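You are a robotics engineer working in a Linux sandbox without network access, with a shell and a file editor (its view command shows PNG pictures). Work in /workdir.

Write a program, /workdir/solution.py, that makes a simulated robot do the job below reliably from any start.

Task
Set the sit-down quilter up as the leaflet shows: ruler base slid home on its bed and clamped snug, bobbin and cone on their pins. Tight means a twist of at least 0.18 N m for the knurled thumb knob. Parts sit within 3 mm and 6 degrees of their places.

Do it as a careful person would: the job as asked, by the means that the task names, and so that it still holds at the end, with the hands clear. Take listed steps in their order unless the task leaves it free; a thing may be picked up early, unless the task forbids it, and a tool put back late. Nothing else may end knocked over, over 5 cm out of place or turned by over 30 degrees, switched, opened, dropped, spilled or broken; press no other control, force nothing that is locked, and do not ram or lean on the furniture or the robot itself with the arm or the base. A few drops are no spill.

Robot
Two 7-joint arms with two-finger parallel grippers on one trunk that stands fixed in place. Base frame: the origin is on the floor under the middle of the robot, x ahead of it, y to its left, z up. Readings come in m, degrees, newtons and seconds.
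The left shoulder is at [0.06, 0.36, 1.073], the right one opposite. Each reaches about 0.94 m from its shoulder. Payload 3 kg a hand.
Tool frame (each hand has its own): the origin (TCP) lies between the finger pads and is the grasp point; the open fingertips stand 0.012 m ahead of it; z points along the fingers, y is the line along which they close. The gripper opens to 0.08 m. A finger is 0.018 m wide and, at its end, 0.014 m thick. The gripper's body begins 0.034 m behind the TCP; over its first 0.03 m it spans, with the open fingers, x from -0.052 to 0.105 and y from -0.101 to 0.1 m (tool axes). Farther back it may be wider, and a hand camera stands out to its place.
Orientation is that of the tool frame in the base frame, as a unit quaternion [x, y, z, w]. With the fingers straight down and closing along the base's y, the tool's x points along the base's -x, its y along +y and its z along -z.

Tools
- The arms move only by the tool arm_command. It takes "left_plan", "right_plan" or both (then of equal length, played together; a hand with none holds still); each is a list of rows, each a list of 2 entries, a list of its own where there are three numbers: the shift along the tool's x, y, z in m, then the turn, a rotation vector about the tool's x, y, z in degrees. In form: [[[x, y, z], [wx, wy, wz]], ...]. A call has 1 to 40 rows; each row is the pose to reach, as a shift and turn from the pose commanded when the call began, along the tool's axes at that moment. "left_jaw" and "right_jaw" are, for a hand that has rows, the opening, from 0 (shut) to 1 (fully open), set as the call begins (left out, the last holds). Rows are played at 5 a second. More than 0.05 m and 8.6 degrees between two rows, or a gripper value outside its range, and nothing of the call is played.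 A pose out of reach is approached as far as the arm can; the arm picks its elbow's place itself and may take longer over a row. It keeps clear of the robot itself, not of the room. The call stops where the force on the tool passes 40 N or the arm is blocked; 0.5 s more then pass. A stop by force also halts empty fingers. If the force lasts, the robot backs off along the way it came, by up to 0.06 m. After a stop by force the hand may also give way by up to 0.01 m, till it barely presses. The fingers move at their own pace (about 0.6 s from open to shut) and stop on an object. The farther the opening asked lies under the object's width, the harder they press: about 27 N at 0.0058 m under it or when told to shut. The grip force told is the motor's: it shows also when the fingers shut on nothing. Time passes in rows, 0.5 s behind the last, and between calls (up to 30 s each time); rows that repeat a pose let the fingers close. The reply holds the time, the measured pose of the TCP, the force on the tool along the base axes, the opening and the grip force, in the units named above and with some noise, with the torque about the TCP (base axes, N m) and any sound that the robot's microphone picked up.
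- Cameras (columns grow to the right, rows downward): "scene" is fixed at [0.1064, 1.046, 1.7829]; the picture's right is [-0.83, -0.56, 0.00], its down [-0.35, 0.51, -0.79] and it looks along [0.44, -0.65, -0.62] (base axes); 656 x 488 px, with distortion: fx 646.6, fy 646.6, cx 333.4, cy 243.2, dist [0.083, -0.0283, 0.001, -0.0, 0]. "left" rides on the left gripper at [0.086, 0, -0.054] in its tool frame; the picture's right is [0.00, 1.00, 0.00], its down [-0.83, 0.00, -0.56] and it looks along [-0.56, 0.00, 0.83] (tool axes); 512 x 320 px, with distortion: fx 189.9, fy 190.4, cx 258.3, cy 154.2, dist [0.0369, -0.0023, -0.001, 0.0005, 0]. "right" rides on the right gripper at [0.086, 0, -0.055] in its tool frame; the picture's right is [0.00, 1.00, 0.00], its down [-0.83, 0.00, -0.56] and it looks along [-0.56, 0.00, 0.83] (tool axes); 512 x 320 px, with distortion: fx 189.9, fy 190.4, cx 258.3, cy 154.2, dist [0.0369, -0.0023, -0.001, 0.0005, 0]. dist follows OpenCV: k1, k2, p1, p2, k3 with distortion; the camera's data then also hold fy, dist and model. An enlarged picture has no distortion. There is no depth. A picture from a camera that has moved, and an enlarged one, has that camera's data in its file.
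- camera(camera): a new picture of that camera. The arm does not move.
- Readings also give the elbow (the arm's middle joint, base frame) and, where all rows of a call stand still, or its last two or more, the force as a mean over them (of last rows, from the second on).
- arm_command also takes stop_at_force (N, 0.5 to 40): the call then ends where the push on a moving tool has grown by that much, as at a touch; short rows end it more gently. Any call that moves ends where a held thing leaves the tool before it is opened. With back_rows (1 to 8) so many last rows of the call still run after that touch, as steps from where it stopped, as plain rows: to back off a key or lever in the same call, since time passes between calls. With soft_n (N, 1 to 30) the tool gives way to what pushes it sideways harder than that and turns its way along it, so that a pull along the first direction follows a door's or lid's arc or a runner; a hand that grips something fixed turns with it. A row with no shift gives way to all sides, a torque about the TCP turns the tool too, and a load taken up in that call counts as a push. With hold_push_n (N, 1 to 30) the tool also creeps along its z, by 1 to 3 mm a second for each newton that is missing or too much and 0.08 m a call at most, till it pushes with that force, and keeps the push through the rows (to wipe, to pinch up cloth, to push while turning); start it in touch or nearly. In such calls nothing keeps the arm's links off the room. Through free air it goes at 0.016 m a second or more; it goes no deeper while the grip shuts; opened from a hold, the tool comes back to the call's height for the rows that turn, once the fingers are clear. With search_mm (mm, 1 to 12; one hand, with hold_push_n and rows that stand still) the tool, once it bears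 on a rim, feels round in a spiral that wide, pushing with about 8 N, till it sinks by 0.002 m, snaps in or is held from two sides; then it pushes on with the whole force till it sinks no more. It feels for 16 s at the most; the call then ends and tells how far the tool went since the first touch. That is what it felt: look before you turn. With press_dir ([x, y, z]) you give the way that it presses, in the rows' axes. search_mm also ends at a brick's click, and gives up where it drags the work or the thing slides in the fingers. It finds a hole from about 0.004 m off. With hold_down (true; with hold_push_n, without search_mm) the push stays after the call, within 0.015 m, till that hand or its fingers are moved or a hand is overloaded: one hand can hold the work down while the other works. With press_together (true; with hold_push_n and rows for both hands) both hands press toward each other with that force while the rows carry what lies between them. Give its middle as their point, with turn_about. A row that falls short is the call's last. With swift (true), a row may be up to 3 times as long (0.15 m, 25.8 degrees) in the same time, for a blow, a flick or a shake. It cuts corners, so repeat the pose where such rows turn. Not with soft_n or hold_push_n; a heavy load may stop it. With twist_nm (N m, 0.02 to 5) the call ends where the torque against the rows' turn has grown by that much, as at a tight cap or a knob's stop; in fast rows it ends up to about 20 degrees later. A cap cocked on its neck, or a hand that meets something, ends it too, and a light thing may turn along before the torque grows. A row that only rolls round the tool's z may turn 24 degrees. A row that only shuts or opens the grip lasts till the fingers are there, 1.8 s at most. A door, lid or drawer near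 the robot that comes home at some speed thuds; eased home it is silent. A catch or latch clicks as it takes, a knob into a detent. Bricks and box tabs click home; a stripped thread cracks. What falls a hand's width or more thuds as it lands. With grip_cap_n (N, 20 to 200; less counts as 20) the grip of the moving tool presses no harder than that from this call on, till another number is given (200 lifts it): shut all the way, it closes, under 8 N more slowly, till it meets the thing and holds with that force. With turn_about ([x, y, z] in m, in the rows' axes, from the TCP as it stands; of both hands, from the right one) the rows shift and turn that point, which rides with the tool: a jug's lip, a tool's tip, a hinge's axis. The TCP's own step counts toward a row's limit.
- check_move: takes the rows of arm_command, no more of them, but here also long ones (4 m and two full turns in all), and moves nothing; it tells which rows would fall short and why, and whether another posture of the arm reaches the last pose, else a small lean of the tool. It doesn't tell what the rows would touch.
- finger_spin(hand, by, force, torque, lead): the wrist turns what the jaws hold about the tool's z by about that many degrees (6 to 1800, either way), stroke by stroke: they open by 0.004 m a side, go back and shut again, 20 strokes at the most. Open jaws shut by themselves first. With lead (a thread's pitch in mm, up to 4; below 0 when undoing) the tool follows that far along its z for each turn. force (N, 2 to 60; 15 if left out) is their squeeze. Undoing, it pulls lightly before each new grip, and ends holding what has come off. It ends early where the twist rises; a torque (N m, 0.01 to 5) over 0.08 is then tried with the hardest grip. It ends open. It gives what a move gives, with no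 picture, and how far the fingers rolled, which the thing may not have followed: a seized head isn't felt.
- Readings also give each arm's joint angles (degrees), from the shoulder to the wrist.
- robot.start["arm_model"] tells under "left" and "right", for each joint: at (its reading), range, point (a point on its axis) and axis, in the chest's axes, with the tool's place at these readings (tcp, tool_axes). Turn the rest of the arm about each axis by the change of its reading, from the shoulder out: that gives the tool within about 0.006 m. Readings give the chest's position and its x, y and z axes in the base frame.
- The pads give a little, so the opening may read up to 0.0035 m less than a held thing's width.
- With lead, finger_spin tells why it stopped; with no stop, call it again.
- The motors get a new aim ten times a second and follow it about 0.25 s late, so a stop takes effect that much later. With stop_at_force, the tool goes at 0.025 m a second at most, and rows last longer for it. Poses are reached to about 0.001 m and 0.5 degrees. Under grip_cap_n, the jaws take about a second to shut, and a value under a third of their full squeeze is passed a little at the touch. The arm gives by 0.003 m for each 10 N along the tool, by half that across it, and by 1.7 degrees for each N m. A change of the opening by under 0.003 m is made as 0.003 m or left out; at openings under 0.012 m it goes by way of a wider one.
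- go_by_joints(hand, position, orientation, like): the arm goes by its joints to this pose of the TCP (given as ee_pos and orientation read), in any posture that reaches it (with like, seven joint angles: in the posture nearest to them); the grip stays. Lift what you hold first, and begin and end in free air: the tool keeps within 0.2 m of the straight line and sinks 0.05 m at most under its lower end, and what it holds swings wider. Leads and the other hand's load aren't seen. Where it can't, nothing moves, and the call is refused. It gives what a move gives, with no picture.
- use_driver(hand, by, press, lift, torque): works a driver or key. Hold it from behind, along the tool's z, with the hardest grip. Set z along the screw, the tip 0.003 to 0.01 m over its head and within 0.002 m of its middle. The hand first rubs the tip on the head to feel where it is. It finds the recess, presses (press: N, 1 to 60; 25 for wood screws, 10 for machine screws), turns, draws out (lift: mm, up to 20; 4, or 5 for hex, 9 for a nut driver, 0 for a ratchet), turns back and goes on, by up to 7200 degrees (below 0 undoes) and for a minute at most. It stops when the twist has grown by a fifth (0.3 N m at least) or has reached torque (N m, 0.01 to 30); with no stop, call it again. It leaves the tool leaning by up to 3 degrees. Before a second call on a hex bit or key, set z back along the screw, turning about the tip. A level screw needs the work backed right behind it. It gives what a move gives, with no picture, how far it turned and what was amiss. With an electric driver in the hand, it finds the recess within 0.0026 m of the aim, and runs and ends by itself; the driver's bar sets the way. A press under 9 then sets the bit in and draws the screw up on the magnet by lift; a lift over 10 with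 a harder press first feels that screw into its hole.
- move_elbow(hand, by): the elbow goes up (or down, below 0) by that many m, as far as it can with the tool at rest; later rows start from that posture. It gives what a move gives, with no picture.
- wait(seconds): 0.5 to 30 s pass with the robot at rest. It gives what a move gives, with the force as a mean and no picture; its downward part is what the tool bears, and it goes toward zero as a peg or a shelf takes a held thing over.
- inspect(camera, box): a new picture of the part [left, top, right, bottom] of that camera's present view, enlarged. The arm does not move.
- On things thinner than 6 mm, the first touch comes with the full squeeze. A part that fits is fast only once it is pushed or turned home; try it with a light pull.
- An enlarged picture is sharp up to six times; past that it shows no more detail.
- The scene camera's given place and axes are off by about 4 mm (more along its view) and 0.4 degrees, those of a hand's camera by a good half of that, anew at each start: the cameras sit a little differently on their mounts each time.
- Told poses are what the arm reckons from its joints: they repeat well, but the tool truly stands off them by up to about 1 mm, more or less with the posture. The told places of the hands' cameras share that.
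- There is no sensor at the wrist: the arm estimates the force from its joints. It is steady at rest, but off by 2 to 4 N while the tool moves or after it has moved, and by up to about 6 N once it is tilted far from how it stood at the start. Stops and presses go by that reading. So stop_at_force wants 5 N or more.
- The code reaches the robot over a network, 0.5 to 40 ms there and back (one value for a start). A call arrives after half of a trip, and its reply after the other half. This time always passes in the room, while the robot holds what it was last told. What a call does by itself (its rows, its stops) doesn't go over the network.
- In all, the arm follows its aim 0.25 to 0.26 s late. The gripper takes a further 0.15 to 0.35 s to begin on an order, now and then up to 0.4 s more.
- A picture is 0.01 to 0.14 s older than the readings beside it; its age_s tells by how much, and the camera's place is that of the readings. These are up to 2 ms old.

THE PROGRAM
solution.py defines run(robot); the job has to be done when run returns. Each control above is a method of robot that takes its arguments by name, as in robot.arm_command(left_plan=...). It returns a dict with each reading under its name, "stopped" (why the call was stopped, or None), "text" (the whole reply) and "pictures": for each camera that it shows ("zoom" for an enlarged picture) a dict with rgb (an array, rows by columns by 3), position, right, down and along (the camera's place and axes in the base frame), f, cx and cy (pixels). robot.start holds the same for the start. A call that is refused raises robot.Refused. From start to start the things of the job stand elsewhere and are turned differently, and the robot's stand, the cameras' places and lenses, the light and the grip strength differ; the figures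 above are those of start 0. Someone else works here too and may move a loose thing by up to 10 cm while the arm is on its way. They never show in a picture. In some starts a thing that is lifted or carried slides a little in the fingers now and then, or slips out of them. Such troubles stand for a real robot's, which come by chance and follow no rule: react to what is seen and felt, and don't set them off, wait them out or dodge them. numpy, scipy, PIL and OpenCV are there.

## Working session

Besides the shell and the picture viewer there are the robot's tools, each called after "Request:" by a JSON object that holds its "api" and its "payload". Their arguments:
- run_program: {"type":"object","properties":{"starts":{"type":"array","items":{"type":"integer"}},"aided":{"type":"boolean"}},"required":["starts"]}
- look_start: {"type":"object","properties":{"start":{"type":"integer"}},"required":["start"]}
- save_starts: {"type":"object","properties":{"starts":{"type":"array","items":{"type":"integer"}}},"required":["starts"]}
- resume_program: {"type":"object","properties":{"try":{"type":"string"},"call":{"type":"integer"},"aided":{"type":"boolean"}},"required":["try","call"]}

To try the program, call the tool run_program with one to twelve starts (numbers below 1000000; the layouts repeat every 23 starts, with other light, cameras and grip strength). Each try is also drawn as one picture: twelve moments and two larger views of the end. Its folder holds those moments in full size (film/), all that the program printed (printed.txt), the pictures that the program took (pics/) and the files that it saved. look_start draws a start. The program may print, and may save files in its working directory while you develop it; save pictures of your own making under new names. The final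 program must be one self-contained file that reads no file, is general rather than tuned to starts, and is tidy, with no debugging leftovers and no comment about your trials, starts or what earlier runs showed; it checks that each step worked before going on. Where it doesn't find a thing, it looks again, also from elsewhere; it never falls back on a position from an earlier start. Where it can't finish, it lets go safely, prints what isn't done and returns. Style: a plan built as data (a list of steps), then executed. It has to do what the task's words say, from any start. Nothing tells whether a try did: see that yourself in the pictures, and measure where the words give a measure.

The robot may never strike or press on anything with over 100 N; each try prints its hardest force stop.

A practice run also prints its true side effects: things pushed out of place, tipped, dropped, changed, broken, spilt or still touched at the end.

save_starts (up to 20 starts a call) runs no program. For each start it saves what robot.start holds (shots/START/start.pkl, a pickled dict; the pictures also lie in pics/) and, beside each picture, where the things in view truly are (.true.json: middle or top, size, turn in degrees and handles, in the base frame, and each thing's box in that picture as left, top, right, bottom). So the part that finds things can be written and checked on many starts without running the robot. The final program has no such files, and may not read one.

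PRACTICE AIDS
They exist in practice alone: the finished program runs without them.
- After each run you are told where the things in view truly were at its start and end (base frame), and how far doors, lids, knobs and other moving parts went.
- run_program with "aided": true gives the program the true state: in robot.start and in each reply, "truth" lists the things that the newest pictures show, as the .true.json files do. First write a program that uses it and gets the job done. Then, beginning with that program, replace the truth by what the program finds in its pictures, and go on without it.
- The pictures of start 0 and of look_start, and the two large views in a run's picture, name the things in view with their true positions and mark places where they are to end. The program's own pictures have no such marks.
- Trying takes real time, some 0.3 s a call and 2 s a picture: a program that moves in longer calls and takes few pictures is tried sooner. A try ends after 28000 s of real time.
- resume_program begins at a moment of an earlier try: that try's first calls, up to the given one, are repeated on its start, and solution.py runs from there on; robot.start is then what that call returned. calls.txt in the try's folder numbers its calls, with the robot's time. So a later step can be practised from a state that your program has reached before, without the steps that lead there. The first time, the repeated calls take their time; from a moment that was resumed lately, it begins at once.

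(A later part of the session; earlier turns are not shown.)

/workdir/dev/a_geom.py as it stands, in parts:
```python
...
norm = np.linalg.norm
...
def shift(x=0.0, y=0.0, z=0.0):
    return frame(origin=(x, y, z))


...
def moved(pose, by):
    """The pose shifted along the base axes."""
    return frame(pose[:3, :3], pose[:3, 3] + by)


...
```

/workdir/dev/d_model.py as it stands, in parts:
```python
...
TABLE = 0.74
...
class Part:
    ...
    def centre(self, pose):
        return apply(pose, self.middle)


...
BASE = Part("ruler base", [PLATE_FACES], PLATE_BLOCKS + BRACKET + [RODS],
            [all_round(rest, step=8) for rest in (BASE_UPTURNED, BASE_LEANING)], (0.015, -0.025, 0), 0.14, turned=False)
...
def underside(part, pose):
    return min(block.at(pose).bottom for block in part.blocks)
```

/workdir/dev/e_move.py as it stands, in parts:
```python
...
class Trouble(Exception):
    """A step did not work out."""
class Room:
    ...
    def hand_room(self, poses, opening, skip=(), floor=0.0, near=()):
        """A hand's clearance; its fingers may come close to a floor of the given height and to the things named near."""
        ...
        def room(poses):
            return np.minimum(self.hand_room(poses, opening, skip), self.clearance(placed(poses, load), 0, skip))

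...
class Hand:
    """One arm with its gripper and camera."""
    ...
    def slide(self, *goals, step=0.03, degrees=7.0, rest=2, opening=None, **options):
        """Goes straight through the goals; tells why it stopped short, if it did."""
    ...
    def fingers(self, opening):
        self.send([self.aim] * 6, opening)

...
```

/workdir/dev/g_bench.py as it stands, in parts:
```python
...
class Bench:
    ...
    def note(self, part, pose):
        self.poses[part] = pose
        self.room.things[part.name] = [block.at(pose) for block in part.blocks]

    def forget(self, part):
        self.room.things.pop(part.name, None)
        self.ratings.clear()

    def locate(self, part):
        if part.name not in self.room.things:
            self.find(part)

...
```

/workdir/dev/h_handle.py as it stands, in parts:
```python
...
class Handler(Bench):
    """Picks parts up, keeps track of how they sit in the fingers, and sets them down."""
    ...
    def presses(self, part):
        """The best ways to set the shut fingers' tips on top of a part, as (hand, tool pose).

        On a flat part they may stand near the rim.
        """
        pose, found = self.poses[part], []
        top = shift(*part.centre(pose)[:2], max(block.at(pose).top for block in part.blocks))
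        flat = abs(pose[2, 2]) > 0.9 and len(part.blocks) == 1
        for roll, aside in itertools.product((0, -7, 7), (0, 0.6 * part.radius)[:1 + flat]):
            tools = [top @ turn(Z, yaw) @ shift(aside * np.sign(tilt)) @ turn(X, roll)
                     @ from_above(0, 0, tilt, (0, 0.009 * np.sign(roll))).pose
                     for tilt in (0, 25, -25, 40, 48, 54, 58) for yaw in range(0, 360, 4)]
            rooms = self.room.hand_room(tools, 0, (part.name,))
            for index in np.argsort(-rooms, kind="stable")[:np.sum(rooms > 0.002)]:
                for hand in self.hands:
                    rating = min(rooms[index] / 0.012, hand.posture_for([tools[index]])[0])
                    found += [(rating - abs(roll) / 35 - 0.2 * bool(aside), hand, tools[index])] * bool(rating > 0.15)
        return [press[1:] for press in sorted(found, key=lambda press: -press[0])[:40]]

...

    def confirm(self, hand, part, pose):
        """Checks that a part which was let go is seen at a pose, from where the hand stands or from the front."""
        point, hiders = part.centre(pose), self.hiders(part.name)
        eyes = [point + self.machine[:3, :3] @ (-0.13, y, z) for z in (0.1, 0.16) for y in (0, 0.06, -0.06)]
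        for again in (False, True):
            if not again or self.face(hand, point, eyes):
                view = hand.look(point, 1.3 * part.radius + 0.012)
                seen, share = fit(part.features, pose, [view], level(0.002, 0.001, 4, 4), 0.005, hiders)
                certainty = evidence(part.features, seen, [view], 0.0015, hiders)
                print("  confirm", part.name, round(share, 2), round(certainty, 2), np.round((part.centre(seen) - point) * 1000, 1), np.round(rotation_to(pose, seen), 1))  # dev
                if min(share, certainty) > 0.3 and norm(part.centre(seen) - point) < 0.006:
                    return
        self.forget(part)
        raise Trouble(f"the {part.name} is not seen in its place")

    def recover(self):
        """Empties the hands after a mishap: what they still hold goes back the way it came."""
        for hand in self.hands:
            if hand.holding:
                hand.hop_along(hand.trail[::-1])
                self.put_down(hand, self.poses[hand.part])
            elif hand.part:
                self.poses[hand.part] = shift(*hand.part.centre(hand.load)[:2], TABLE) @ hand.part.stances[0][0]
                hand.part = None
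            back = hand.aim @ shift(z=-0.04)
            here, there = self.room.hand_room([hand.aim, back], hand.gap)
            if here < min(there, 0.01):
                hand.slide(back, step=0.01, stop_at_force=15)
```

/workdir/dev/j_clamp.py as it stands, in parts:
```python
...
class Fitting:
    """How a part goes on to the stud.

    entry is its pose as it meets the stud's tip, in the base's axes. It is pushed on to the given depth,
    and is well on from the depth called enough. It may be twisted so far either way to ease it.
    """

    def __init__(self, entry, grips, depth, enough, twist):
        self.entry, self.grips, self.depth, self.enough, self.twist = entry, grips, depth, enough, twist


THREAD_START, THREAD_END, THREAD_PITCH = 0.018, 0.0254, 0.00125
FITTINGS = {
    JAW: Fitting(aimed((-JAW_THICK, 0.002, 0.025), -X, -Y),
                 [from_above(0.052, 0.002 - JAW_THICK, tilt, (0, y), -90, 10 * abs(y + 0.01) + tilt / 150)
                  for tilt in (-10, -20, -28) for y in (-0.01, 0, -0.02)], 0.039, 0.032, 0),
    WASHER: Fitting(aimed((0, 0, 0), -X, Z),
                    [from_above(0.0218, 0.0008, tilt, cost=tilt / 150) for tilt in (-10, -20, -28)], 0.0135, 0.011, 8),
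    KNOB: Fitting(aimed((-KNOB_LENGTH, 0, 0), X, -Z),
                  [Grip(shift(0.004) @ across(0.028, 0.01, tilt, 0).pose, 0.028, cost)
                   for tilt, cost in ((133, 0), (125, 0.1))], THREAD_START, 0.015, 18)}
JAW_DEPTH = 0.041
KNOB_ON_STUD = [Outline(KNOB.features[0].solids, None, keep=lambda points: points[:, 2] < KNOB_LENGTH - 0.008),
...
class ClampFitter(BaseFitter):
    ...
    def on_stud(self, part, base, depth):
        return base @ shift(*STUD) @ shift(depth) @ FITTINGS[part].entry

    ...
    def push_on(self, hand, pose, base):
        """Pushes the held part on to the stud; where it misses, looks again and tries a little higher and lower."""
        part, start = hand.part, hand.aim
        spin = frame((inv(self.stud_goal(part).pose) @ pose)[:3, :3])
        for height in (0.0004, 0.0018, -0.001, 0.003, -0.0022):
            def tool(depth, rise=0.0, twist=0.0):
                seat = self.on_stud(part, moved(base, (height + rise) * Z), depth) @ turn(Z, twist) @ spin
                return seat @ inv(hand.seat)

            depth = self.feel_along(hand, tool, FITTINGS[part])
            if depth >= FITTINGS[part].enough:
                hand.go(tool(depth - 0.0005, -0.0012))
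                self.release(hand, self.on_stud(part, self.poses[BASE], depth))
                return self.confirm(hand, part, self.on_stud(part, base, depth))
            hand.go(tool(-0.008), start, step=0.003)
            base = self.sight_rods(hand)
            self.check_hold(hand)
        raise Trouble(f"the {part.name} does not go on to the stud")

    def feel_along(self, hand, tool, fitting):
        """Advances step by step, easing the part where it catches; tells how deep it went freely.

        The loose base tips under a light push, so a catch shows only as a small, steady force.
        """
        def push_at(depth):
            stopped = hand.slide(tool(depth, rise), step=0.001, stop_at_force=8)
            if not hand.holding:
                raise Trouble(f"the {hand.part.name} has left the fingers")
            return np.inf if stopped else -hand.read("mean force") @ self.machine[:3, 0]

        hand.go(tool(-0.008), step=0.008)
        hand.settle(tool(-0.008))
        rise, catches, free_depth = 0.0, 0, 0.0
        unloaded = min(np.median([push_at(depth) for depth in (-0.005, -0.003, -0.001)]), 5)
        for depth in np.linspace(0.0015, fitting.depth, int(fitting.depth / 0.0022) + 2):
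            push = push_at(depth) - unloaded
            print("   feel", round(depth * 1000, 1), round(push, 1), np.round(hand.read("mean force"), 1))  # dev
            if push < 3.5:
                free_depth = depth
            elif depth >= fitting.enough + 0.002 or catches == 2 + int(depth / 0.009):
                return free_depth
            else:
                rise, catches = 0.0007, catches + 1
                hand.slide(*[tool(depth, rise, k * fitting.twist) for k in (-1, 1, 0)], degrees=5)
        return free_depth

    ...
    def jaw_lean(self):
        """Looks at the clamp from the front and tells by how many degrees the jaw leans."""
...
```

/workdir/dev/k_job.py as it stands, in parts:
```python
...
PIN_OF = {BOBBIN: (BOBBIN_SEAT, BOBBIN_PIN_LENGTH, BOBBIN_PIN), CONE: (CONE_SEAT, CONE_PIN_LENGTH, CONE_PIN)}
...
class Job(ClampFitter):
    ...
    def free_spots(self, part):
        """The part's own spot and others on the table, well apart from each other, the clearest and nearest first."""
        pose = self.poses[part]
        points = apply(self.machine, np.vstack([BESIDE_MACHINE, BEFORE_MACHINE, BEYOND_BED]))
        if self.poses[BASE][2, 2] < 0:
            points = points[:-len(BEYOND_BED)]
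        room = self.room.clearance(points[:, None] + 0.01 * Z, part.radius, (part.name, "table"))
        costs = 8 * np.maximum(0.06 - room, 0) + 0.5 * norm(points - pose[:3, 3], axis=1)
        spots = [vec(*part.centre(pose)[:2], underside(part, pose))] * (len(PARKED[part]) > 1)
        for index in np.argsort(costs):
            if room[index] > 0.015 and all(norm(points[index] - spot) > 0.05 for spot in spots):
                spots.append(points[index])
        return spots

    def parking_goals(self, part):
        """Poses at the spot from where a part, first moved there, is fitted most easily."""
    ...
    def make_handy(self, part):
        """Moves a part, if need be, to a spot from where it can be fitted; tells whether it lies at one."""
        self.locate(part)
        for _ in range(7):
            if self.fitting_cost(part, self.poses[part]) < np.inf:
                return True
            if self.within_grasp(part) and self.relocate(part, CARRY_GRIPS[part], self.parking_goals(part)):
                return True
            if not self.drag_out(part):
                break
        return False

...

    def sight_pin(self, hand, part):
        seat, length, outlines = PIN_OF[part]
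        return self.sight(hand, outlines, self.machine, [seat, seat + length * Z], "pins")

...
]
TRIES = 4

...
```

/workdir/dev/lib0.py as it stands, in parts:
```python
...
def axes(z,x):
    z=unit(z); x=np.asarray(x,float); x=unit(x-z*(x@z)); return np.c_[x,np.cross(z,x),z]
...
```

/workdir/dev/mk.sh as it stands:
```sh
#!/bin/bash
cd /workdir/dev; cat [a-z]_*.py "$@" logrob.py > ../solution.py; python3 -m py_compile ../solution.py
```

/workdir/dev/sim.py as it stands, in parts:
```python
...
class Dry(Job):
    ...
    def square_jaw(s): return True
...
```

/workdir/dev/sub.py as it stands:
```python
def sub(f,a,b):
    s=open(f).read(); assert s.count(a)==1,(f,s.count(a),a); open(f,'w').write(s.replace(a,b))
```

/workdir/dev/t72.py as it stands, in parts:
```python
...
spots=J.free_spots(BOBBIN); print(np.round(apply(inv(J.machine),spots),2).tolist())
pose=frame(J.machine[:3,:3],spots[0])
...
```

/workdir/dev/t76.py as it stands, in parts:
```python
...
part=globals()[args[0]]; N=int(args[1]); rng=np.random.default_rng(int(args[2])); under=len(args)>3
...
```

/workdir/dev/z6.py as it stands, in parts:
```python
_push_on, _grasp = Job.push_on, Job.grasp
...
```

```bash
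cd /workdir/dev; cat i_base.py x0.py logrob.py; cat tr.sh rs.sh
```

```text
# ---------------------------------------------------------------- the ruler base

ROD_GRIPS = [Grip(aimed((0.005, -0.0476, STUD[2]), Z, side * X), 0.027) for side in (-1, 1)]
EDGE_GRIP = Grip(shift(-0.059, -0.028, PLATE / 2) @ turn(Z, 10) @ aimed((0, 0, 0), X, -Y), PLATE)
# Where the gripped edge passes while the base is turned over: x, y, z, yaw and pitch (180 is upside down).
FLIP = [(-0.12, 0.24, 0.205, 240, 118), (-0.12, 0.24, 0.205, 90, 118), (-0.12, 0.24, 0.205, 70, 90),
        (-0.11, 0.23, 0.195, 55, 45), (-0.09, 0.18, 0.146, 30, 0)]
# How far off the bed's end the base is: before it goes on, where the hand lets go of it, and at home.
OFF_BED, HALF_ON, HOME = 0.155, 0.01, -0.0346


class BaseFitter(Handler):
    """Turns the ruler base over and slides it on to the bed."""

    def on_bed(self, y, x=0.0, z=0.0):
        return self.machine @ shift(x, y, BED_TOP + z)

    def edge_path(self, base):
        at = base @ EDGE_GRIP.pose
        return [at @ shift(z=-0.05), at, moved(at, 0.05 * Z)]

    def flip_postures(self, base):
        """Postures that lift the base and turn it right side up; it hangs so that its weight cannot twist it."""
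        path, local = self.edge_path(base), self.on_machine(base)
        start, end = (self.on_bed(y, 0, 0.003) @ EDGE_GRIP.pose for y in (OFF_BED, HALF_ON))
        pitch = np.degrees(np.arccos(local[2, 2]))
        ahead = [station for station in FLIP if station[4] < pitch] + [(*self.on_machine(start)[:3, 3], 0, 0)]
        yaw = ahead[0][3] + wrap(yaw_of(local @ turn(Z, 90)) - 90 - ahead[0][3])
        stations = np.array([(*self.on_machine(path[-1])[:3, 3], yaw, pitch), *ahead])
        way = [self.machine @ on_plane(*station[:4]) @ turn(Y, station[4]) @ frame(EDGE_GRIP.pose[:3, :3])
               for a, b in zip(stations, stations[1:])
               for station in np.linspace(a, b, int(norm((b - a) / (0.06, 0.06, 0.06, 22, 22))) + 2)[1:]]
        return self.left.postures_along(way, [start, end], path)

    def bring_to_edge(self):
        """Lays the upturned base over the table's edge, where its plate can be gripped."""
        places = [self.machine @ on_plane(self.table_front - 0.021, y, PLATE, yaw) @ turn(X, 180)
                  @ shift(*-EDGE_GRIP.pose[:2, 3]) for y in (0.22, 0.25, 0.28) for yaw in (55, 50, 60, 45, 70)]
        if any(np.less(apart(place, self.poses[BASE]), (0.008, 6)).all() for place in places):
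            return
        for place in places:
            room = self.room.clearance(apply(place, BASE.corners), 0, (BASE.name, "table"))
            if room > 0.01 and self.flip_postures(place) is not None:
                if self.relocate(BASE, ROD_GRIPS, [Goal(place)], [self.left]):
                    self.left.go(moved(self.left.aim, 0.11 * Z))
                    return self.look_again(self.left, BASE)
        raise Trouble("the ruler base cannot be brought to the table's edge")

    def turn_over(self):
        """Takes the base by its edge and brings it, right side up, before the bed's free end."""
        hand, path = self.left, self.edge_path(self.poses[BASE])
        postures = self.flip_postures(self.poses[BASE])
        if postures is None:
            raise Trouble("the left arm cannot turn the ruler base over")
        hand.travel(path, EDGE_GRIP.opening, postures[0])
        if not self.grasp(hand, BASE, EDGE_GRIP):
            hand.go(path[0])
            self.forget(BASE)
            raise Trouble("the ruler base's edge could not be gripped")
        hand.go(path[2], step=0.008)
        hand.hop_along(postures[2:])
        self.check_hold(hand)

    def sight_plate(self, base, freedom):
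        """Looks down on the bed and gives the base's pose. While the bed is bare, renews the machine's pose too."""
        hand, middle = self.right, apply(self.machine, (0, 0, BED_TOP))
        eyes = apply(self.machine, [(-0.13, -0.06, 0.4), (-0.17, -0.1, 0.4), (-0.2, -0.14, 0.38), (-0.2, -0.06, 0.3)])
        if not self.face(hand, middle, eyes):
            raise Trouble("the right hand cannot look at the bed")
        views = [hand.look(apply(base, BASE.middle), 0.14), hand.look(middle, 0.07)]
        hiders = [block.at(self.left.pose) for block in self.left.finger_blocks() + [CAMERA]] + self.hiders(BASE.name)
        bare = self.left.holding
        machine, share = fit([NEEDLE_PLATE if bare else NEEDLE_TOP], self.machine, views, level(0.004), 0.006)
        seen, base_share = fit([PLATE_TOP], base, views, freedom, 0.008, hiders, shift(*apply(base, EDGE_GRIP.pose[:3, 3])))
        print("  needle", round(share, 2), self.on_machine(machine)[:3, 3] * 1000)  # dev
        print("  plate", round(base_share, 2), apply(inv(base), seen[:3, 3]) * 1000, rotation_to(base, seen), (inv(machine) @ seen)[:3, 3] * 1000)  # dev
        if min(share, base_share) < 0.4:
            raise Trouble("the ruler base is not seen at the bed")
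        if bare:
            self.place_machine(machine)
        return self.machine @ inv(machine) @ seen

    def slide_on(self):
        """Slides the held base along the bed until it rests there."""
        hand = self.left
        for x, z in ((0.0005, 0.0012), (0.0015, 0.002), (0.0015, 0), (-0.0005, 0.003)):
            seen = self.sight_plate(hand.load, level(0.006, 0.0005, 4, 0.3))
            if not np.less(apart(seen, hand.load), (0.0015, 0.8)).all():
                hand.seat = inv(hand.pose) @ seen
            fingertip = apply(inv(hand.seat), 0.012 * Z)
            end = HALF_ON if fingertip[0] < -BED_HALF - 0.0035 else 0.012 - fingertip[1]
            print("  fingertip", fingertip, end)  # dev
            start, *way = (pose @ inv(hand.seat) for pose in (
                self.on_bed(OFF_BED, x, z + 0.002), self.on_bed(0.128, x, z + 0.002), self.on_bed(0.118, x, z),
                self.on_bed(end, x, z), self.on_bed(end)))
            hand.go(start, step=0.01)
            hand.settle(start)
            if not hand.slide(*way, step=0.005, stop_at_force=12) or self.on_machine(hand.load)[1, 3] < HALF_ON + 0.035:
                return self.let_go_of_plate()
            hand.go(moved(hand.aim, (start[1, 3] - hand.aim[1, 3]) * Y), start, step=0.008)
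        raise Trouble("the ruler base does not go on to the bed")

    def let_go_of_plate(self):
        hand, pose = self.left, self.left.load
        hand.fingers(0.024)
        hand.part = None
        self.note(BASE, pose)
        hand.go(moved(hand.aim, self.machine[:3, :3] @ (-0.05, 0.005, 0)), step=0.012)

    def put_base_on(self):
        self.locate(BASE)
        if self.poses[BASE][2, 2] < 0:
            self.bring_to_edge()
        self.turn_over()
        self.slide_on()
        self.stand_by(self.right)

    def push_home(self):
        """Pushes the base along the bed by its shut end until its slot meets the needle plate."""
        def pusher(y, z=0.0):
            return self.on_bed(y + SHUT_END + 0.009, 0, z) @ turn(Y, -tilt) @ aimed((0, 0, 0.005), -Z, Y)

        hand, begin = self.left, self.on_machine(self.poses[BASE])[1, 3] + 0.015
        for tilt in (0, 20, 35, 50):
            path = [pusher(begin, 0.04), pusher(begin), pusher(HOME), pusher(HOME + 0.01), pusher(HOME + 0.01, 0.05)]
            if hand.posture_for(path)[0] > 0.5:
                break
        self.stand_by(self.right)
        hand.travel(path, 0)
        hand.go(path[1])
        hand.slide(pusher(HOME + 0.004), step=0.005, stop_at_force=12)
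        hand.slide(pusher(HOME - 0.004), step=0.001, stop_at_force=7)
        reached = max(self.on_machine(hand.pose)[1, 3] - SHUT_END - 0.009, HOME)
        hand.go(pusher(reached + 0.01), pusher(reached + 0.01, 0.05))
        self.note(BASE, self.on_bed(reached))
        if not self.is_home():
            raise Trouble("the ruler base is not home")

    def is_home(self):
        self.stand_by(self.left)
        self.note(BASE, self.sight_plate(self.poses[BASE], level(0.004, 0, 1)))
        x, y, _ = apply(inv(self.on_bed(HOME)), self.poses[BASE][:3, 3])
        return abs(x) < 0.0025 and y < 0.0015

    def keep_home(self):
        """Pushes the base home again if the work on its clamp has shifted it."""
        if not self.is_home():
            self.push_home()
import pickle
def viewpose(point,az,el,dist,roll=0):
    d=turn(Z,az)[:3,:3]@vec(np.cos(np.radians(el)),0,-np.sin(np.radians(el)))
    return aimed(point-dist*d,d,turn(Z,az)[:3,:3]@Y)@turn(Z,roll)@inv(NOMINAL_MOUNT)
def up(P,h): return moved(P,h*Z)
def scenezoom(J,point,r):
    p=J.left.robot.start['pictures']['scene']; d=point-p['position']
    u=p['cx']+p['f']*(d@p['right'])/(d@p['along']); v=p['cy']+p['f']*(d@p['down'])/(d@p['along']); w=p['f']*r/(d@p['along'])
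    J.left.call('inspect',camera='scene',box=[int(max(0,u-1.34*w)),int(max(0,v-w)),int(min(655,u+1.34*w)),int(min(487,v+w))])
def save(J,name='state'):
    r=J.left.robot
    extra={k:v for k,v in J.__dict__.items() if k not in('room','hands','left','right','poses','views','ratings')}
    pickle.dump(dict(start=r.start,room={k:[(b.half,b.corner,b.pose) for b in v] for k,v in J.room.things.items()},front=J.room.table_front,extra=extra,poses={p.name:P for p,P in J.poses.items()},
        hands=[dict(mount=h.mount,aim=h.aim,seat=h.seat,trail=h.trail[-40:],width=h.width,part=h.part and h.part.name) for h in J.hands]),open(name+'.pkl','wb'))
    print('SAVED',name,'at call',r.n)
def restore(robot,cls,path):
    S=pickle.load(open(f'/workdir/runs/{path}.pkl','rb')); now=dict(robot.start); robot.start=S['start']
    J=cls(robot); J.left.readings.update(now); J.room.things={k:[Block(-h,h,c,p) for h,c,p in v] for k,v in S['room'].items()}; J.room.table_front=S['front']; J.__dict__.update(S['extra'])
    names={p.name:p for p in LOOSE+[BOARD]}
    J.poses={names[k]:v for k,v in S['poses'].items()}
    for h,d in zip(J.hands,S['hands']): h.__dict__.update(d); h.part=names.get(d['part'])
    return J
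def roll_of(J,hand,tag):
    B=J.poses[BASE]; P=J.on_stud(JAW,B,0.039); hid=[b.at(B) for b in PLATE_BLOCKS]
    v=hand.look(JAW.centre(P),0.06); s=P
    for k in range(2): s,sh=fit(JAW.features,s,[v],level(0.004,0.003,3,8),0.005,hid)
    print('ROLL',tag,round(sh,2),(s[:3,3]-P[:3,3])*1000,rotation_to(P,s))


# ---- development harness
import pickle as _pk
BUDGET=1400
class _Log:
    def __init__(s,robot):
        s._r=robot; s.start=robot.start; s.Refused=robot.Refused; s._f=open('log.pkl','wb'); _pk.dump(('start',{},robot.start),s._f); s._f.flush(); s.n=0
    def __getattr__(s,name):
        fn=getattr(s._r,name)
        def call(**k):
            s.n+=1
            if s.n>BUDGET: raise RuntimeError('call budget spent')
            try: r=fn(**k)
            except s.Refused as e:
                print(f'[{s.n}] {name} REFUSED {e}'); raise
            _pk.dump((name,k,dict(r)),s._f); s._f.flush()
            if name not in('inspect','camera','check_move'):
                for h in ('left','right'):
                    if h+'_plan' in k or k.get('hand')==h or (name=='wait' and h=='left'):
                        o={a:(round(b,3) if isinstance(b,float) else b) for a,b in k.items() if not a.endswith('_plan') and a not in('position','orientation','like','hand','press_dir')}
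                        print(f"[{s.n}] {name[:3]} {h[0]}{len(k.get(h+'_plan',[]))} t{r['t']:.0f} {r[h+'_ee_pos']} F{r.get(h+'_mean force',r[h+'_force'])} M{r[h+'_wrist_torque']} g{r[h+'_finger_gap']}/{r[h+'_grasp_force']} q{[round(x) for x in r[h+'_joint angles']]} {o or ''} {'STOP '+str(r['stopped']) if r['stopped'] else ''}".replace(', ',','))
                extra=[l for l in r['text'].split('\n') if not l.startswith(('t:','left_','right_','chest')) and 'joints allow a turn' not in l and 'stops so far' not in l]
                if extra: print('      ',extra)
            return r
        return call
_run=run
def run(robot):
    np.set_printoptions(precision=4,suppress=True,linewidth=160)
    import contextlib,traceback,time
    t0=time.process_time()
    with open('trace.txt','w',buffering=1) as f, contextlib.redirect_stdout(f):
        try: _run(_Log(robot))
        except Exception: traceback.print_exc(file=f)
    print('cpu %.0f'%(time.process_time()-t0), open('trace.txt').read().strip().split('\n')[-1][:200])
#!/bin/bash
# tr.sh [dir] : trace without the plain moves, runs of plans, poor matches, strokes
d=${1:-$(ls -d /workdir/runs/*_start* | tail -1)}; grep -E -v "^\[|^SAVED|torque grew" $d/trace.txt | awk '
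function flush(){ if(n)print p" (x"n")"; n=0; if(m)print "    ("m" poor matches)"; m=0; if(f!="")print "   feel"f; f=""; if(s!="")print "   strokes "s; s=""}
/^plan/{p=$0;n++;next} /^ +match/{if($NF<0.4){m++;next}} /^ +feel/{f=f" "$3; next} /^ +stroke/{s=s $3; next} {flush(); print} END{flush()}' | cut -c1-${W:-150}; grep -E 'STOP|REFUSED' $d/trace.txt | grep -v twist_nm | sed -E 's/ M\[.*STOP stopped/ /' | cut -c1-170
#!/bin/bash
# rs.sh NNN_startX step [extra files] : build a program that resumes from that step
cd /workdir/dev; echo "run = resume_run('$1/step$2', $2)" > /tmp/z.py; ./mk.sh x0.py y0.py "${@:3}" /tmp/z.py; grep "SAVED step$2" ../runs/$1/trace.txt; head -1 ../runs/$1/calls.txt
```

```bash
cd /workdir/dev; cat sub.py; cat > /tmp/e.py <<'EOF'
from sub import sub
sub('j_clamp.py','''    entry is its pose as it meets the stud's tip, in the base's axes. It is pushed on to the given depth,
    and is well on from the depth called enough. It may be twisted so far either way to ease it.
    """

    def __init__(self, entry, grips, depth, enough, twist):
        self.entry, self.grips, self.depth, self.enough, self.twist = entry, grips, depth, enough, twist
''','''    entry is its pose as it meets the stud's tip, in the base's axes. It is offered at one of the heights
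    (mm over the stud's axis) after the other, pushed on to the given depth, and is well on from the depth
    called enough. Where it catches, it is eased so many times, raised by rise and twisted either way.
    """

    def __init__(self, entry, grips, heights, depth, enough, easings, rise, twist):
        self.entry, self.grips, self.heights, self.depth, self.enough = entry, grips, heights, depth, enough
        self.easings, self.rise, self.twist = easings, rise, twist
''')
sub('j_clamp.py','''                  for tilt in (-10, -20, -28) for y in (-0.01, 0, -0.02)], 0.039, 0.032, 0),''','''                  for tilt in (-10, -20, -28) for y in (-0.01, 0, -0.02)],
                 heights=(0.4, 1.8, -1, 3, -2.2), depth=0.039, enough=0.032, easings=2, rise=0.0007, twist=0),''')
sub('j_clamp.py','''for tilt in (-10, -20, -28)], 0.0135, 0.011, 8),''','''for tilt in (-10, -20, -28)],
                    heights=(-1, -2, 0, -3, 1), depth=0.0135, enough=0.011, easings=0, rise=0, twist=8),''')
sub('j_clamp.py','''((133, 0), (125, 0.1))], THREAD_START, 0.015, 18)}''','''((133, 0), (125, 0.1))],
                  heights=(1.2, 0, 2.6, -0.8, -1.9), depth=THREAD_START, enough=0.015, easings=2, rise=0.0007, twist=18)}''')
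sub('j_clamp.py','''        for height in (0.0004, 0.0018, -0.001, 0.003, -0.0022):
            def tool(depth, rise=0.0, twist=0.0):
                seat = self.on_stud(part, moved(base, (height + rise) * Z), depth)''','''        for height in FITTINGS[part].heights:
            def tool(depth, rise=0.0, twist=0.0):
                seat = self.on_stud(part, moved(base, (height / 1000 + rise) * Z), depth)''')
sub('j_clamp.py','tool(depth - 0.0005, -0.0012)','tool(depth - 0.0005, -0.0008)')
sub('j_clamp.py','catches == 2 + int(depth / 0.009)','catches == fitting.easings + int(depth / 0.009)')
sub('j_clamp.py','rise, catches = 0.0007, catches + 1','rise, catches = fitting.rise, catches + 1')

sub('h_handle.py','for tilt in (0, 25, -25, 40, 48, 54, 58)','for tilt in (0, 25, -28, 40, 48, 54, 58)')
sub('h_handle.py','''    def confirm(self, hand, part, pose):
        """Checks that a part which was let go is seen at a pose, from where the hand stands or from the front."""
''','''    def seen_at(self, hand, part, pose):
        """Whether a part is seen at a pose, from where the hand stands or from the front."""
''')
sub('h_handle.py','''                if min(share, certainty) > 0.3 and norm(part.centre(seen) - point) < 0.006:
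                    return
        self.forget(part)
        raise Trouble(f"the {part.name} is not seen in its place")
''','''                if min(share, certainty) > 0.3 and norm(part.centre(seen) - point) < 0.006:
                    return True
        return False

    def confirm(self, hand, part, pose):
        if not self.seen_at(hand, part, pose):
            self.forget(part)
            raise Trouble(f"the {part.name} is not seen in its place")
''')
sub('h_handle.py','''            elif hand.part:
                self.poses[hand.part] = shift(*hand.part.centre(hand.load)[:2], TABLE) @ hand.part.stances[0][0]
                hand.part = None
            back = hand.aim @ shift(z=-0.04)
            here, there = self.room.hand_room([hand.aim, back], hand.gap)
            if here < min(there, 0.01):
                hand.slide(back, step=0.01, stop_at_force=15)''','''            lost, hand.part = hand.part, None
            if lost:
                self.poses[lost] = shift(*lost.centre(hand.load)[:2], TABLE) @ lost.stances[0][0]
                hand.fingers(hand.width + 0.012)
            back = hand.aim @ shift(z=-0.04)
            here, there = self.room.hand_room([hand.aim, back], hand.gap)
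            if there > min(here, 0.01) and (lost or here < 0.01):
                hand.slide(back, step=0.01, stop_at_force=15)''')
sub('k_job.py','TRIES = 4','TRIES = 6')
sub('k_job.py','''        return spots

''','''        return spots[:10]

''')
sub('k_job.py','''        self.locate(part)
        for _ in range(4):
            move = self.plan''','''        if self.fell_into_place(part):
            return
        self.locate(part)
        for _ in range(4):
            move = self.plan''')
sub('k_job.py','''    def sight_pin(self, hand, part):''','''    def fell_into_place(self, part):
        """Whether a part that went missing over its pin sits on it."""
        if part not in PIN_OF or part.name in self.room.things:
            return False
        place = self.machine @ shift(*PIN_OF[part][0])
        hand = min(self.hands, key=lambda hand: norm(hand.pose[:3, 3] - place[:3, 3]))
        if norm((self.poses[part] - place)[:2, 3]) > 0.03 or not self.seen_at(hand, part, place):
            return False
        self.note(part, place)
        return True

    def sight_pin(self, hand, part):''')
EOF
PYTHONPATH=. python3 /tmp/e.py; cat sim.py; cat t72.py; cat t76.py; cat t71.py
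```

```text
def sub(f,a,b):
    s=open(f).read(); assert s.count(a)==1,(f,s.count(a),a); open(f,'w').write(s.replace(a,b))
"""offline kinematic dry run: python3 sim.py 0 1 r5 ..."""
exec(open('/workdir/dev/g.py').read())
import time,io,contextlib,traceback
SURVEY=pickle.load(open('/workdir/dev/survey.pkl','rb'))
class Fake:
    class Refused(Exception): pass
    def __init__(s,start): s.start=start; s.r=dict(start); s.n=0; s.grasping=True; s.width={}; s.cmd={}; s.worst=[]; s.hops=0; s.hs=[]
    def put(s,h,q,gap=None):
        P=s.J.__dict__[h].kin.tool(q)[0]
        s.r.update({h+'_ee_pos':P[:3,3],h+'_orientation':Rotation.from_matrix(P[:3,:3]).as_quat(),h+'_joint angles':q,h+'_mean force':[0,0,0]})
    def arm_command(s,**k):
        s.n+=1; h='left' if 'left_plan' in k else 'right'; H=s.J.__dict__[h]; A=H.aim
        poses=[A@shift(*r[0])@turn(r[1],1) for r in k[h+'_plan']]
        q=H.kin.follow(H.joints,poses+poses[-1:])[0]
        if H.kin.margin(q).min()<0: s.worst.append(('LIMIT',s.step,round(H.kin.margin(q).min(),1)))
        s.put(h,q[-1])
        if h+'_jaw' in k: s.r[h+'_finger_gap']=k[h+'_jaw']*0.08 or s.width.get(h,0)*(k.get('stop_at_force') is None and len(poses)==6 and s.grasping)
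        return dict(s.r,stopped='twist' if 'twist_nm' in k else None)
    def go_by_joints(s,hand,like,**k):
        s.n+=1; H=s.J.__dict__[hand]; q=np.linspace(H.joints,like,12); s.hops+=1
        if H.part:
            T=H.kin.tool(q); s.hs[-1].append(placed(T@H.seat,H.part.corners)[...,2].min(1).mean()-TABLE)
        room=H.transit_room(q) if not H.part else np.minimum(np.minimum(H.arm_room(q),H.room.hand_room(T,H.gap)),H.room.clearance(placed(T@H.seat,H.part.corners),0))
        if room.min()<0.005: s.worst.append(('NEAR',s.step,H.part and H.part.name,round(room.min()*1000)))
        s.put(hand,np.array(like)); return dict(s.r,stopped=None)
class Dry(Job):
    def close_in(s,hand,part,grip,lead): return True
    def check_hold(s,hand): pass
    def confirm(s,*a): pass
    def look_again(s,*a): pass
    def find(s,part): s.note(part,s.poses[part])
    def grasp(s,hand,part,grip): hand.robot.width[hand.side]=grip.width; hand.robot.hs.append([]); hand.robot.picks.append(part.name[-4:]+hand.side[0].upper()); return Job.grasp(s,hand,part,grip)
    def square_jaw(s): return True
Hand.look=lambda *a: types.SimpleNamespace(hiders=[])
def fit(f,pose,*a,**k): return pose,1.0
pinpoint=fit
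def layout(key):
    rnd=key.startswith('r'); rng=np.random.default_rng(int(key.lstrip('r'))); s=int(key.lstrip('r'))%12
    S=SURVEY[s]; T=S['T']; M=on_plane(*S['M'][:2,3],TABLE,yaw_of(S['M']))
    c=lambda k:np.array(T[k]['centre']); jy=T['jaw']['yaw']
    P={BASE:shift(*c('base')[:2],TABLE)@turn(Z,T['base']['yaw']-90)@BASE.stances[0][0],JAW:on_plane(*c('jaw')[:2],TABLE+0.026,jy),WASHER:shift(*c('washer')[:2],TABLE+0.016),
       KNOB:shift(*c('knob')[:2],TABLE+0.008),BOBBIN:shift(*c('bobbin')[:2],TABLE),CONE:shift(*c('cone')[:2],TABLE),BOARD:on_plane(*c('jaw')[:2],TABLE,jy)}
    if rnd:
        M2=on_plane(rng.choice([.78,.78,.83,.88]),rng.choice([0,.056,.107,.157,.208,.26,.309]),TABLE)
        P={k:M2@inv(M)@v for k,v in P.items()}; M=M2
    return s,M,P,(rng if rnd else None)
def make(key):
    s,M,P,rng=layout(key)
    R=Fake(pickle.load(open(f'/workdir/shots/{s}/start.pkl','rb'))); J=Dry(R); R.J=J; R.picks=[]
    J.place_machine(M); J.table_front=TABLE_FRONT; J.room.table_front=M[0,3]+TABLE_FRONT
    J.room.things['leaflet']=[LEAFLET.at(M@SURVEY[s]['leaflet'])]
    for p in (CONE,BOBBIN) if rng else (): del P[p]
    for p,v in P.items(): J.note(p,v)
    B=P[BOARD]
    J.note(BOARD,B); J.room.things['risers']=[b.at(B) for b in RISERS]
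    for p in (CONE,BOBBIN) if rng else ():
        while True:
            x=apply(M,(rng.uniform(-.235,.1),rng.uniform(-.56,.1 if p is BOBBIN else -.13),0))
            if J.room.clearance(x[None,None]+np.array([0.01,0.1 if p is BOBBIN else 0.25,0.1])[:,None]*Z,0,('table',))[0]>p.radius+0.015: break
        J.note(p,shift(*x))
    for h in J.hands: R.put(h.side,h.joints)
    return R,J
if __name__=='__main__':
  for key in sys.argv[1:]:
    R,J=make(key); t=time.time(); out=io.StringIO(); res='ok'
    where='M(%.2f,%.2f) '%tuple(J.machine[:2,3])+' '.join('%s(%d,%d)'%(p.name[:3],*J.on_machine(J.poses[p])[:2,3]*1000) for p in (BOBBIN,CONE))
    with contextlib.redirect_stdout(out):
        for n,(name,*step) in enumerate(PLAN):
            if n==0: continue
            R.step=n; print('STEP',name)
            try: step[0](J,*step[1:])
            except Trouble as e: res=f'FAIL {n} {e}'; break
            except Exception: res=traceback.format_exc(); break
    open(f'/tmp/sim_{key}.txt','w').write(out.getvalue())
    print(key,where,res,'%ds'%(time.time()-t),'calls',R.n,' '.join('%s:%dx%d'%(p.strip(),len(h),1000*np.mean(h or [0])) for p,h in zip(R.picks,R.hs)),R.worst[:4] or '',flush=True)
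exec(open('t71.py').read())
J=load('052_start7',2)
for p in LOOSE+[BOARD]: print(p.name,np.round(J.on_machine(J.poses[p])[:3,3],3),round(yaw_of(J.poses[p])))
t=time.time(); print(J.within_grasp(BOBBIN),time.time()-t)
for g in CARRY_GRIPS[BOBBIN]:
    P=J.pick_paths(BOBBIN,g); t=time.time()
    R=[(h.side[0],round(c,2),round(h.posture_for(p)[0],2),np.round(p[1][:3,2],2).tolist()) for c,p in P for h in J.hands]
    print(round(np.degrees(np.arccos(-g.pose[2,2]))),len(P),round(time.time()-t,2),[r for r in R if r[2]>0.1][:3])
spots=J.free_spots(BOBBIN); print(np.round(apply(inv(J.machine),spots),2).tolist())
pose=frame(J.machine[:3,:3],spots[0])
pr=cProfile.Profile(); pr.enable(); t=time.time()
print(J.fitting_cost(BOBBIN,pose),time.time()-t)
print(J.plan(BOBBIN,CARRY_GRIPS[BOBBIN],[Goal(pose)]),time.time()-t)
pr.disable(); pstats.Stats(pr).sort_stats('cumtime').print_stats(22)
"""random drop scenarios, offline: t76.py PART N SEED [under]"""
import sys; args=sys.argv[1:]; src=open('sim.py').read(); exec(src[:src.index("if __name__")])
part=globals()[args[0]]; N=int(args[1]); rng=np.random.default_rng(int(args[2])); under=len(args)>3
ORDER=[JAW,WASHER,KNOB,BOBBIN,CONE]
def scenario(key):
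    R,J=make(key); M=J.machine
    J.note(CONE,M@shift(-0.14,-0.49)); J.note(BOBBIN,M@shift(-0.06,-0.5)); J.note(KNOB,M@shift(-0.2,-0.16)@KNOB_LYING)
    B=J.on_bed(HOME); J.note(BASE,B)
    for p,d in zip(ORDER[:ORDER.index(part)],(JAW_DEPTH,THREAD_END+WASHER_THICK,THREAD_END,None)):
        J.note(p,J.on_stud(p,B,d) if d else M@shift(*BOBBIN_SEAT))
    J.forget(part)
    while True:
        if under: x,y=rng.uniform(-0.11,-0.03),rng.uniform(-0.16,0.0)
        else: x,y=rng.uniform(-0.25,-0.06),(rng.uniform(-0.55,-0.15) if part is CONE else rng.uniform(-0.5,0.1))
        spot=apply(M,(x,y,0)); h=max(J.room.supports(spot,NAMES,-0.002),default=TABLE); k=rng.integers(len(part.stances)); st=part.stances[k]
        P=shift(*spot[:2],h)@st[rng.integers(len(st))]
        if part.twins and rng.random()<.5: P=P@part.twins[rng.integers(len(part.twins))]
        if J.room.clearance(apply(P,part.corners),0,(),h+0.001)>0.001: break
    J.note(part,P); return R,J,'%s M(%.2f,%.2f) at (%d,%d,%d) stance %d yaw %d'%(key,*M[:2,3],x*1000,y*1000,(h-TABLE)*1000,k,np.degrees(np.arctan2(P[1,2],P[0,2])))
for i in range(N):
    R,J,txt=scenario(str(rng.choice([0,1,2,5,8,9,10]))); t=time.time(); out=io.StringIO(); res='ok'; R.step=0
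    with contextlib.redirect_stdout(out):
        try: J.mount(part)
        except Trouble as e: res=f'FAIL {e}'
        except Exception: res=traceback.format_exc()
    print(part.name,txt,res,'%ds'%(time.time()-t),'drags',out.getvalue().count('drag '),' '.join(R.picks),R.worst[:2] or '',flush=True)
exec(open('g.py').read())
import cProfile,pstats,time
L,at=revive('052/step10') if 0 else (None,None)
def load(run,step):
    d='/workdir/runs/'+run; L=D.readlog(d)
    n=int([l for l in open(d+'/trace.txt') if l.startswith('SAVED step%d '%step)][0].split()[-1])
    return restore(types.SimpleNamespace(start=state_at(L,n)),Job,run+'/step%d'%step)
```

```bash
cd /workdir/dev; cat g.py | head -30; cat > z7.py <<'EOF'
# forced drops (practice only)
_call=Hand.call; _grasp=Handler.grasp; DROPS=collections.Counter(); _rng=[]
def _g(s,hand,part,grip):
    ok=_grasp(s,hand,part,grip); hand.drop_at=None
    if not _rng: _rng.append(np.random.default_rng(int(abs(hand.robot.start['left_ee_pos'][0])*1e4)+SEED))
    if ok and _rng[0].random()<PDROP and DROPS[part.name]<1+(part is BASE) and sum(DROPS.values())<5: hand.drop_at=hand.readings['t']+_rng[0].uniform(1,14)
    return ok
def _c(s,control,**k):
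    r=_call(s,control,**k)
    if getattr(s,'drop_at',None) and s.holding and control in('go_by_joints','arm_command') and r['t']>s.drop_at and not r['stopped']:
        s.drop_at=None; DROPS[s.part.name]+=1; rows=[[[0,0,0],[0,0,0]]]*5
        print('FORCED DROP',s.part.name,np.round(s.part.centre(s.load),3),'over',round(underside(s.part,s.load)-TABLE,3))
        _call(s,'arm_command',**{s.side+'_plan':rows,s.side+'_jaw':min(1,(s.width+0.012)/0.08)})
        r=dict(_call(s,'arm_command',**{s.side+'_plan':rows*2,s.side+'_jaw':0.0}),stopped='forced drop')
    return r
Hand.call=_c; Handler.grasp=_g
SEED,PDROP=1,0.5
EOF
sed -i 's/^BUDGET=1400/BUDGET=globals().get("BUDGET",1400)/' logrob.py; echo "BUDGET=2000" >> z7.py
(timeout 500 python3 sim.py 0 7 > /tmp/o1.txt 2>&1 &) ; timeout 500 python3 sim.py 8 10 ; sleep 5; cat /tmp/o1.txt
```

```text
import os,sys,glob,json
exec(''.join(open(f).read() for f in sorted(glob.glob('/workdir/dev/[a-z]_*.py'))))
import devlib as D, lib0
from scipy.optimize import least_squares
G=globals()
DM=shift(0.00063,-0.00029,0.00205)@turn(vec(0.16,0.322,-0.048),1)
def V4(run,i,dm=DM):
    f=glob.glob('/workdir/runs/%03d_start0/pics/%03d_*.png'%(run,i))[0][:-4]
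    p=lib0.load(f); return View(p,camera_pose(p)@dm)
def VL(L,i,dm=DM):
    p=L[i][2]['pictures']['zoom']; return View(p,camera_pose(p)@dm)
def tri(obs):
    M=np.zeros((3,3)); b=np.zeros(3)
    for v,u in obs:
        d=unit(v.rays(u)); Q=np.eye(3)-np.outer(d,d); M+=Q; b+=Q@v.eye
    return np.linalg.solve(M,b)
def wire(view,solids,pose,im=None,k=1,col=(255,0,0)):
    im=cv2.resize(view.rgb.astype(np.uint8),None,fx=k,fy=k,interpolation=cv2.INTER_CUBIC) if im is None else im
    for s in solids:
        u=np.clip((view.project(apply(pose,s))+.5)*k-.5,-3000,3000)
        for ring in u: cv2.polylines(im,[np.round(ring*8).astype(np.int32)],True,col,1,cv2.LINE_AA,3)
        if len(s[0])<=8:
            for a,b in zip(*u): cv2.line(im,tuple(np.round(a*8).astype(int)),tuple(np.round(b*8).astype(int)),col,1,cv2.LINE_AA,3)
    return im
from scipy.spatial import cKDTree
def bundle(make,p0,views,reaches=(8,5,3,2.5,2.5),fixed=(),sig=3):
    names=[k for k in p0 if k not in fixed]; p=dict(p0)
    for reach in reaches:
        obs=[]
        F,pose=make(p)
8 M(0.88,0.06) bob(-93,-206) con(-91,-516) FAIL 7 the knob is not between the fingers 74s calls 343 knobR:10x27 bbinR:10x44 jawL:12x30 baseL:5x15 baseL:24x51 jawL:17x95 sherR:12x45 knobR:5x32 
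10 M(0.78,0.16) bob(79,-376) con(-93,-197) FAIL 7 the knob is not between the fingers 32s calls 340 coneR:8x43 knobL:9x28 jawL:5x43 baseL:4x14 baseL:22x51 jawL:8x36 sherL:15x104 knobL:5x31 
0 M(0.83,0.21) bob(-212,-188) con(-147,-445) FAIL 7 the knob is not between the fingers 15s calls 290 knobL:11x28 baseL:5x15 baseL:27x51 jawL:15x34 sherL:14x82 knobL:5x31 
7 M(0.78,0.11) bob(-76,-58) con(-183,-198) FAIL 7 the knob is not between the fingers 67s calls 309 coneR:10x79 knobR:10x36 bbinR:6x43 baseL:5x14 baseL:22x51 jawL:9x57 sherL:10x61 knobL:7x26 [('NEAR', 1, 'bobbin', 4)]
```

```bash
cd /workdir/dev; cat > /tmp/e.py <<'EOF'
from sub import sub
sub('sim.py',"    def square_jaw(s): return True\n","""    def jaw_lean(s): return 0
    def seen_at(s,*a): return True
    def turn_knob(s,hand,grip,twist,knob,idle=False): s.knob_depth=THREAD_END; return 0.0 if idle else 0.2
""")
EOF
PYTHONPATH=. python3 /tmp/e.py; (timeout 500 python3 sim.py 0 7 > /tmp/o1.txt 2>&1 &) ; timeout 500 python3 sim.py 3 10 ; sleep 15; cat /tmp/o1.txt; ./mk.sh x0.py z7.py
```

```text
3 M(0.78,0.11) bob(73,-53) con(-163,-187) ok 67s calls 401 coneR:11x80 knobL:9x28 bbinL:16x46 baseL:6x15 baseL:22x51 jawL:9x41 sherL:12x62 knobR:5x32 bbinR:7x66 coneR:5x80 
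10 M(0.78,0.16) bob(79,-376) con(-93,-197) ok 40s calls 414 coneR:8x43 knobL:9x28 jawL:5x43 baseL:4x14 baseL:22x51 jawL:8x36 sherL:15x104 knobL:5x31 bbinR:15x116 coneR:5x80 
0 M(0.83,0.21) bob(-212,-188) con(-147,-445) ok 16s calls 344 knobL:11x28 baseL:5x15 baseL:27x51 jawL:15x34 sherL:14x82 knobL:5x31 bbinR:3x61 coneR:4x76 
7 M(0.78,0.11) bob(-76,-58) con(-183,-198) ok 67s calls 374 coneR:10x79 knobR:10x36 bbinR:6x43 baseL:5x14 baseL:22x51 jawL:9x57 sherL:10x61 knobL:7x26 bbinR:5x64 coneR:5x80 [('NEAR', 1, 'bobbin', 4)]
```

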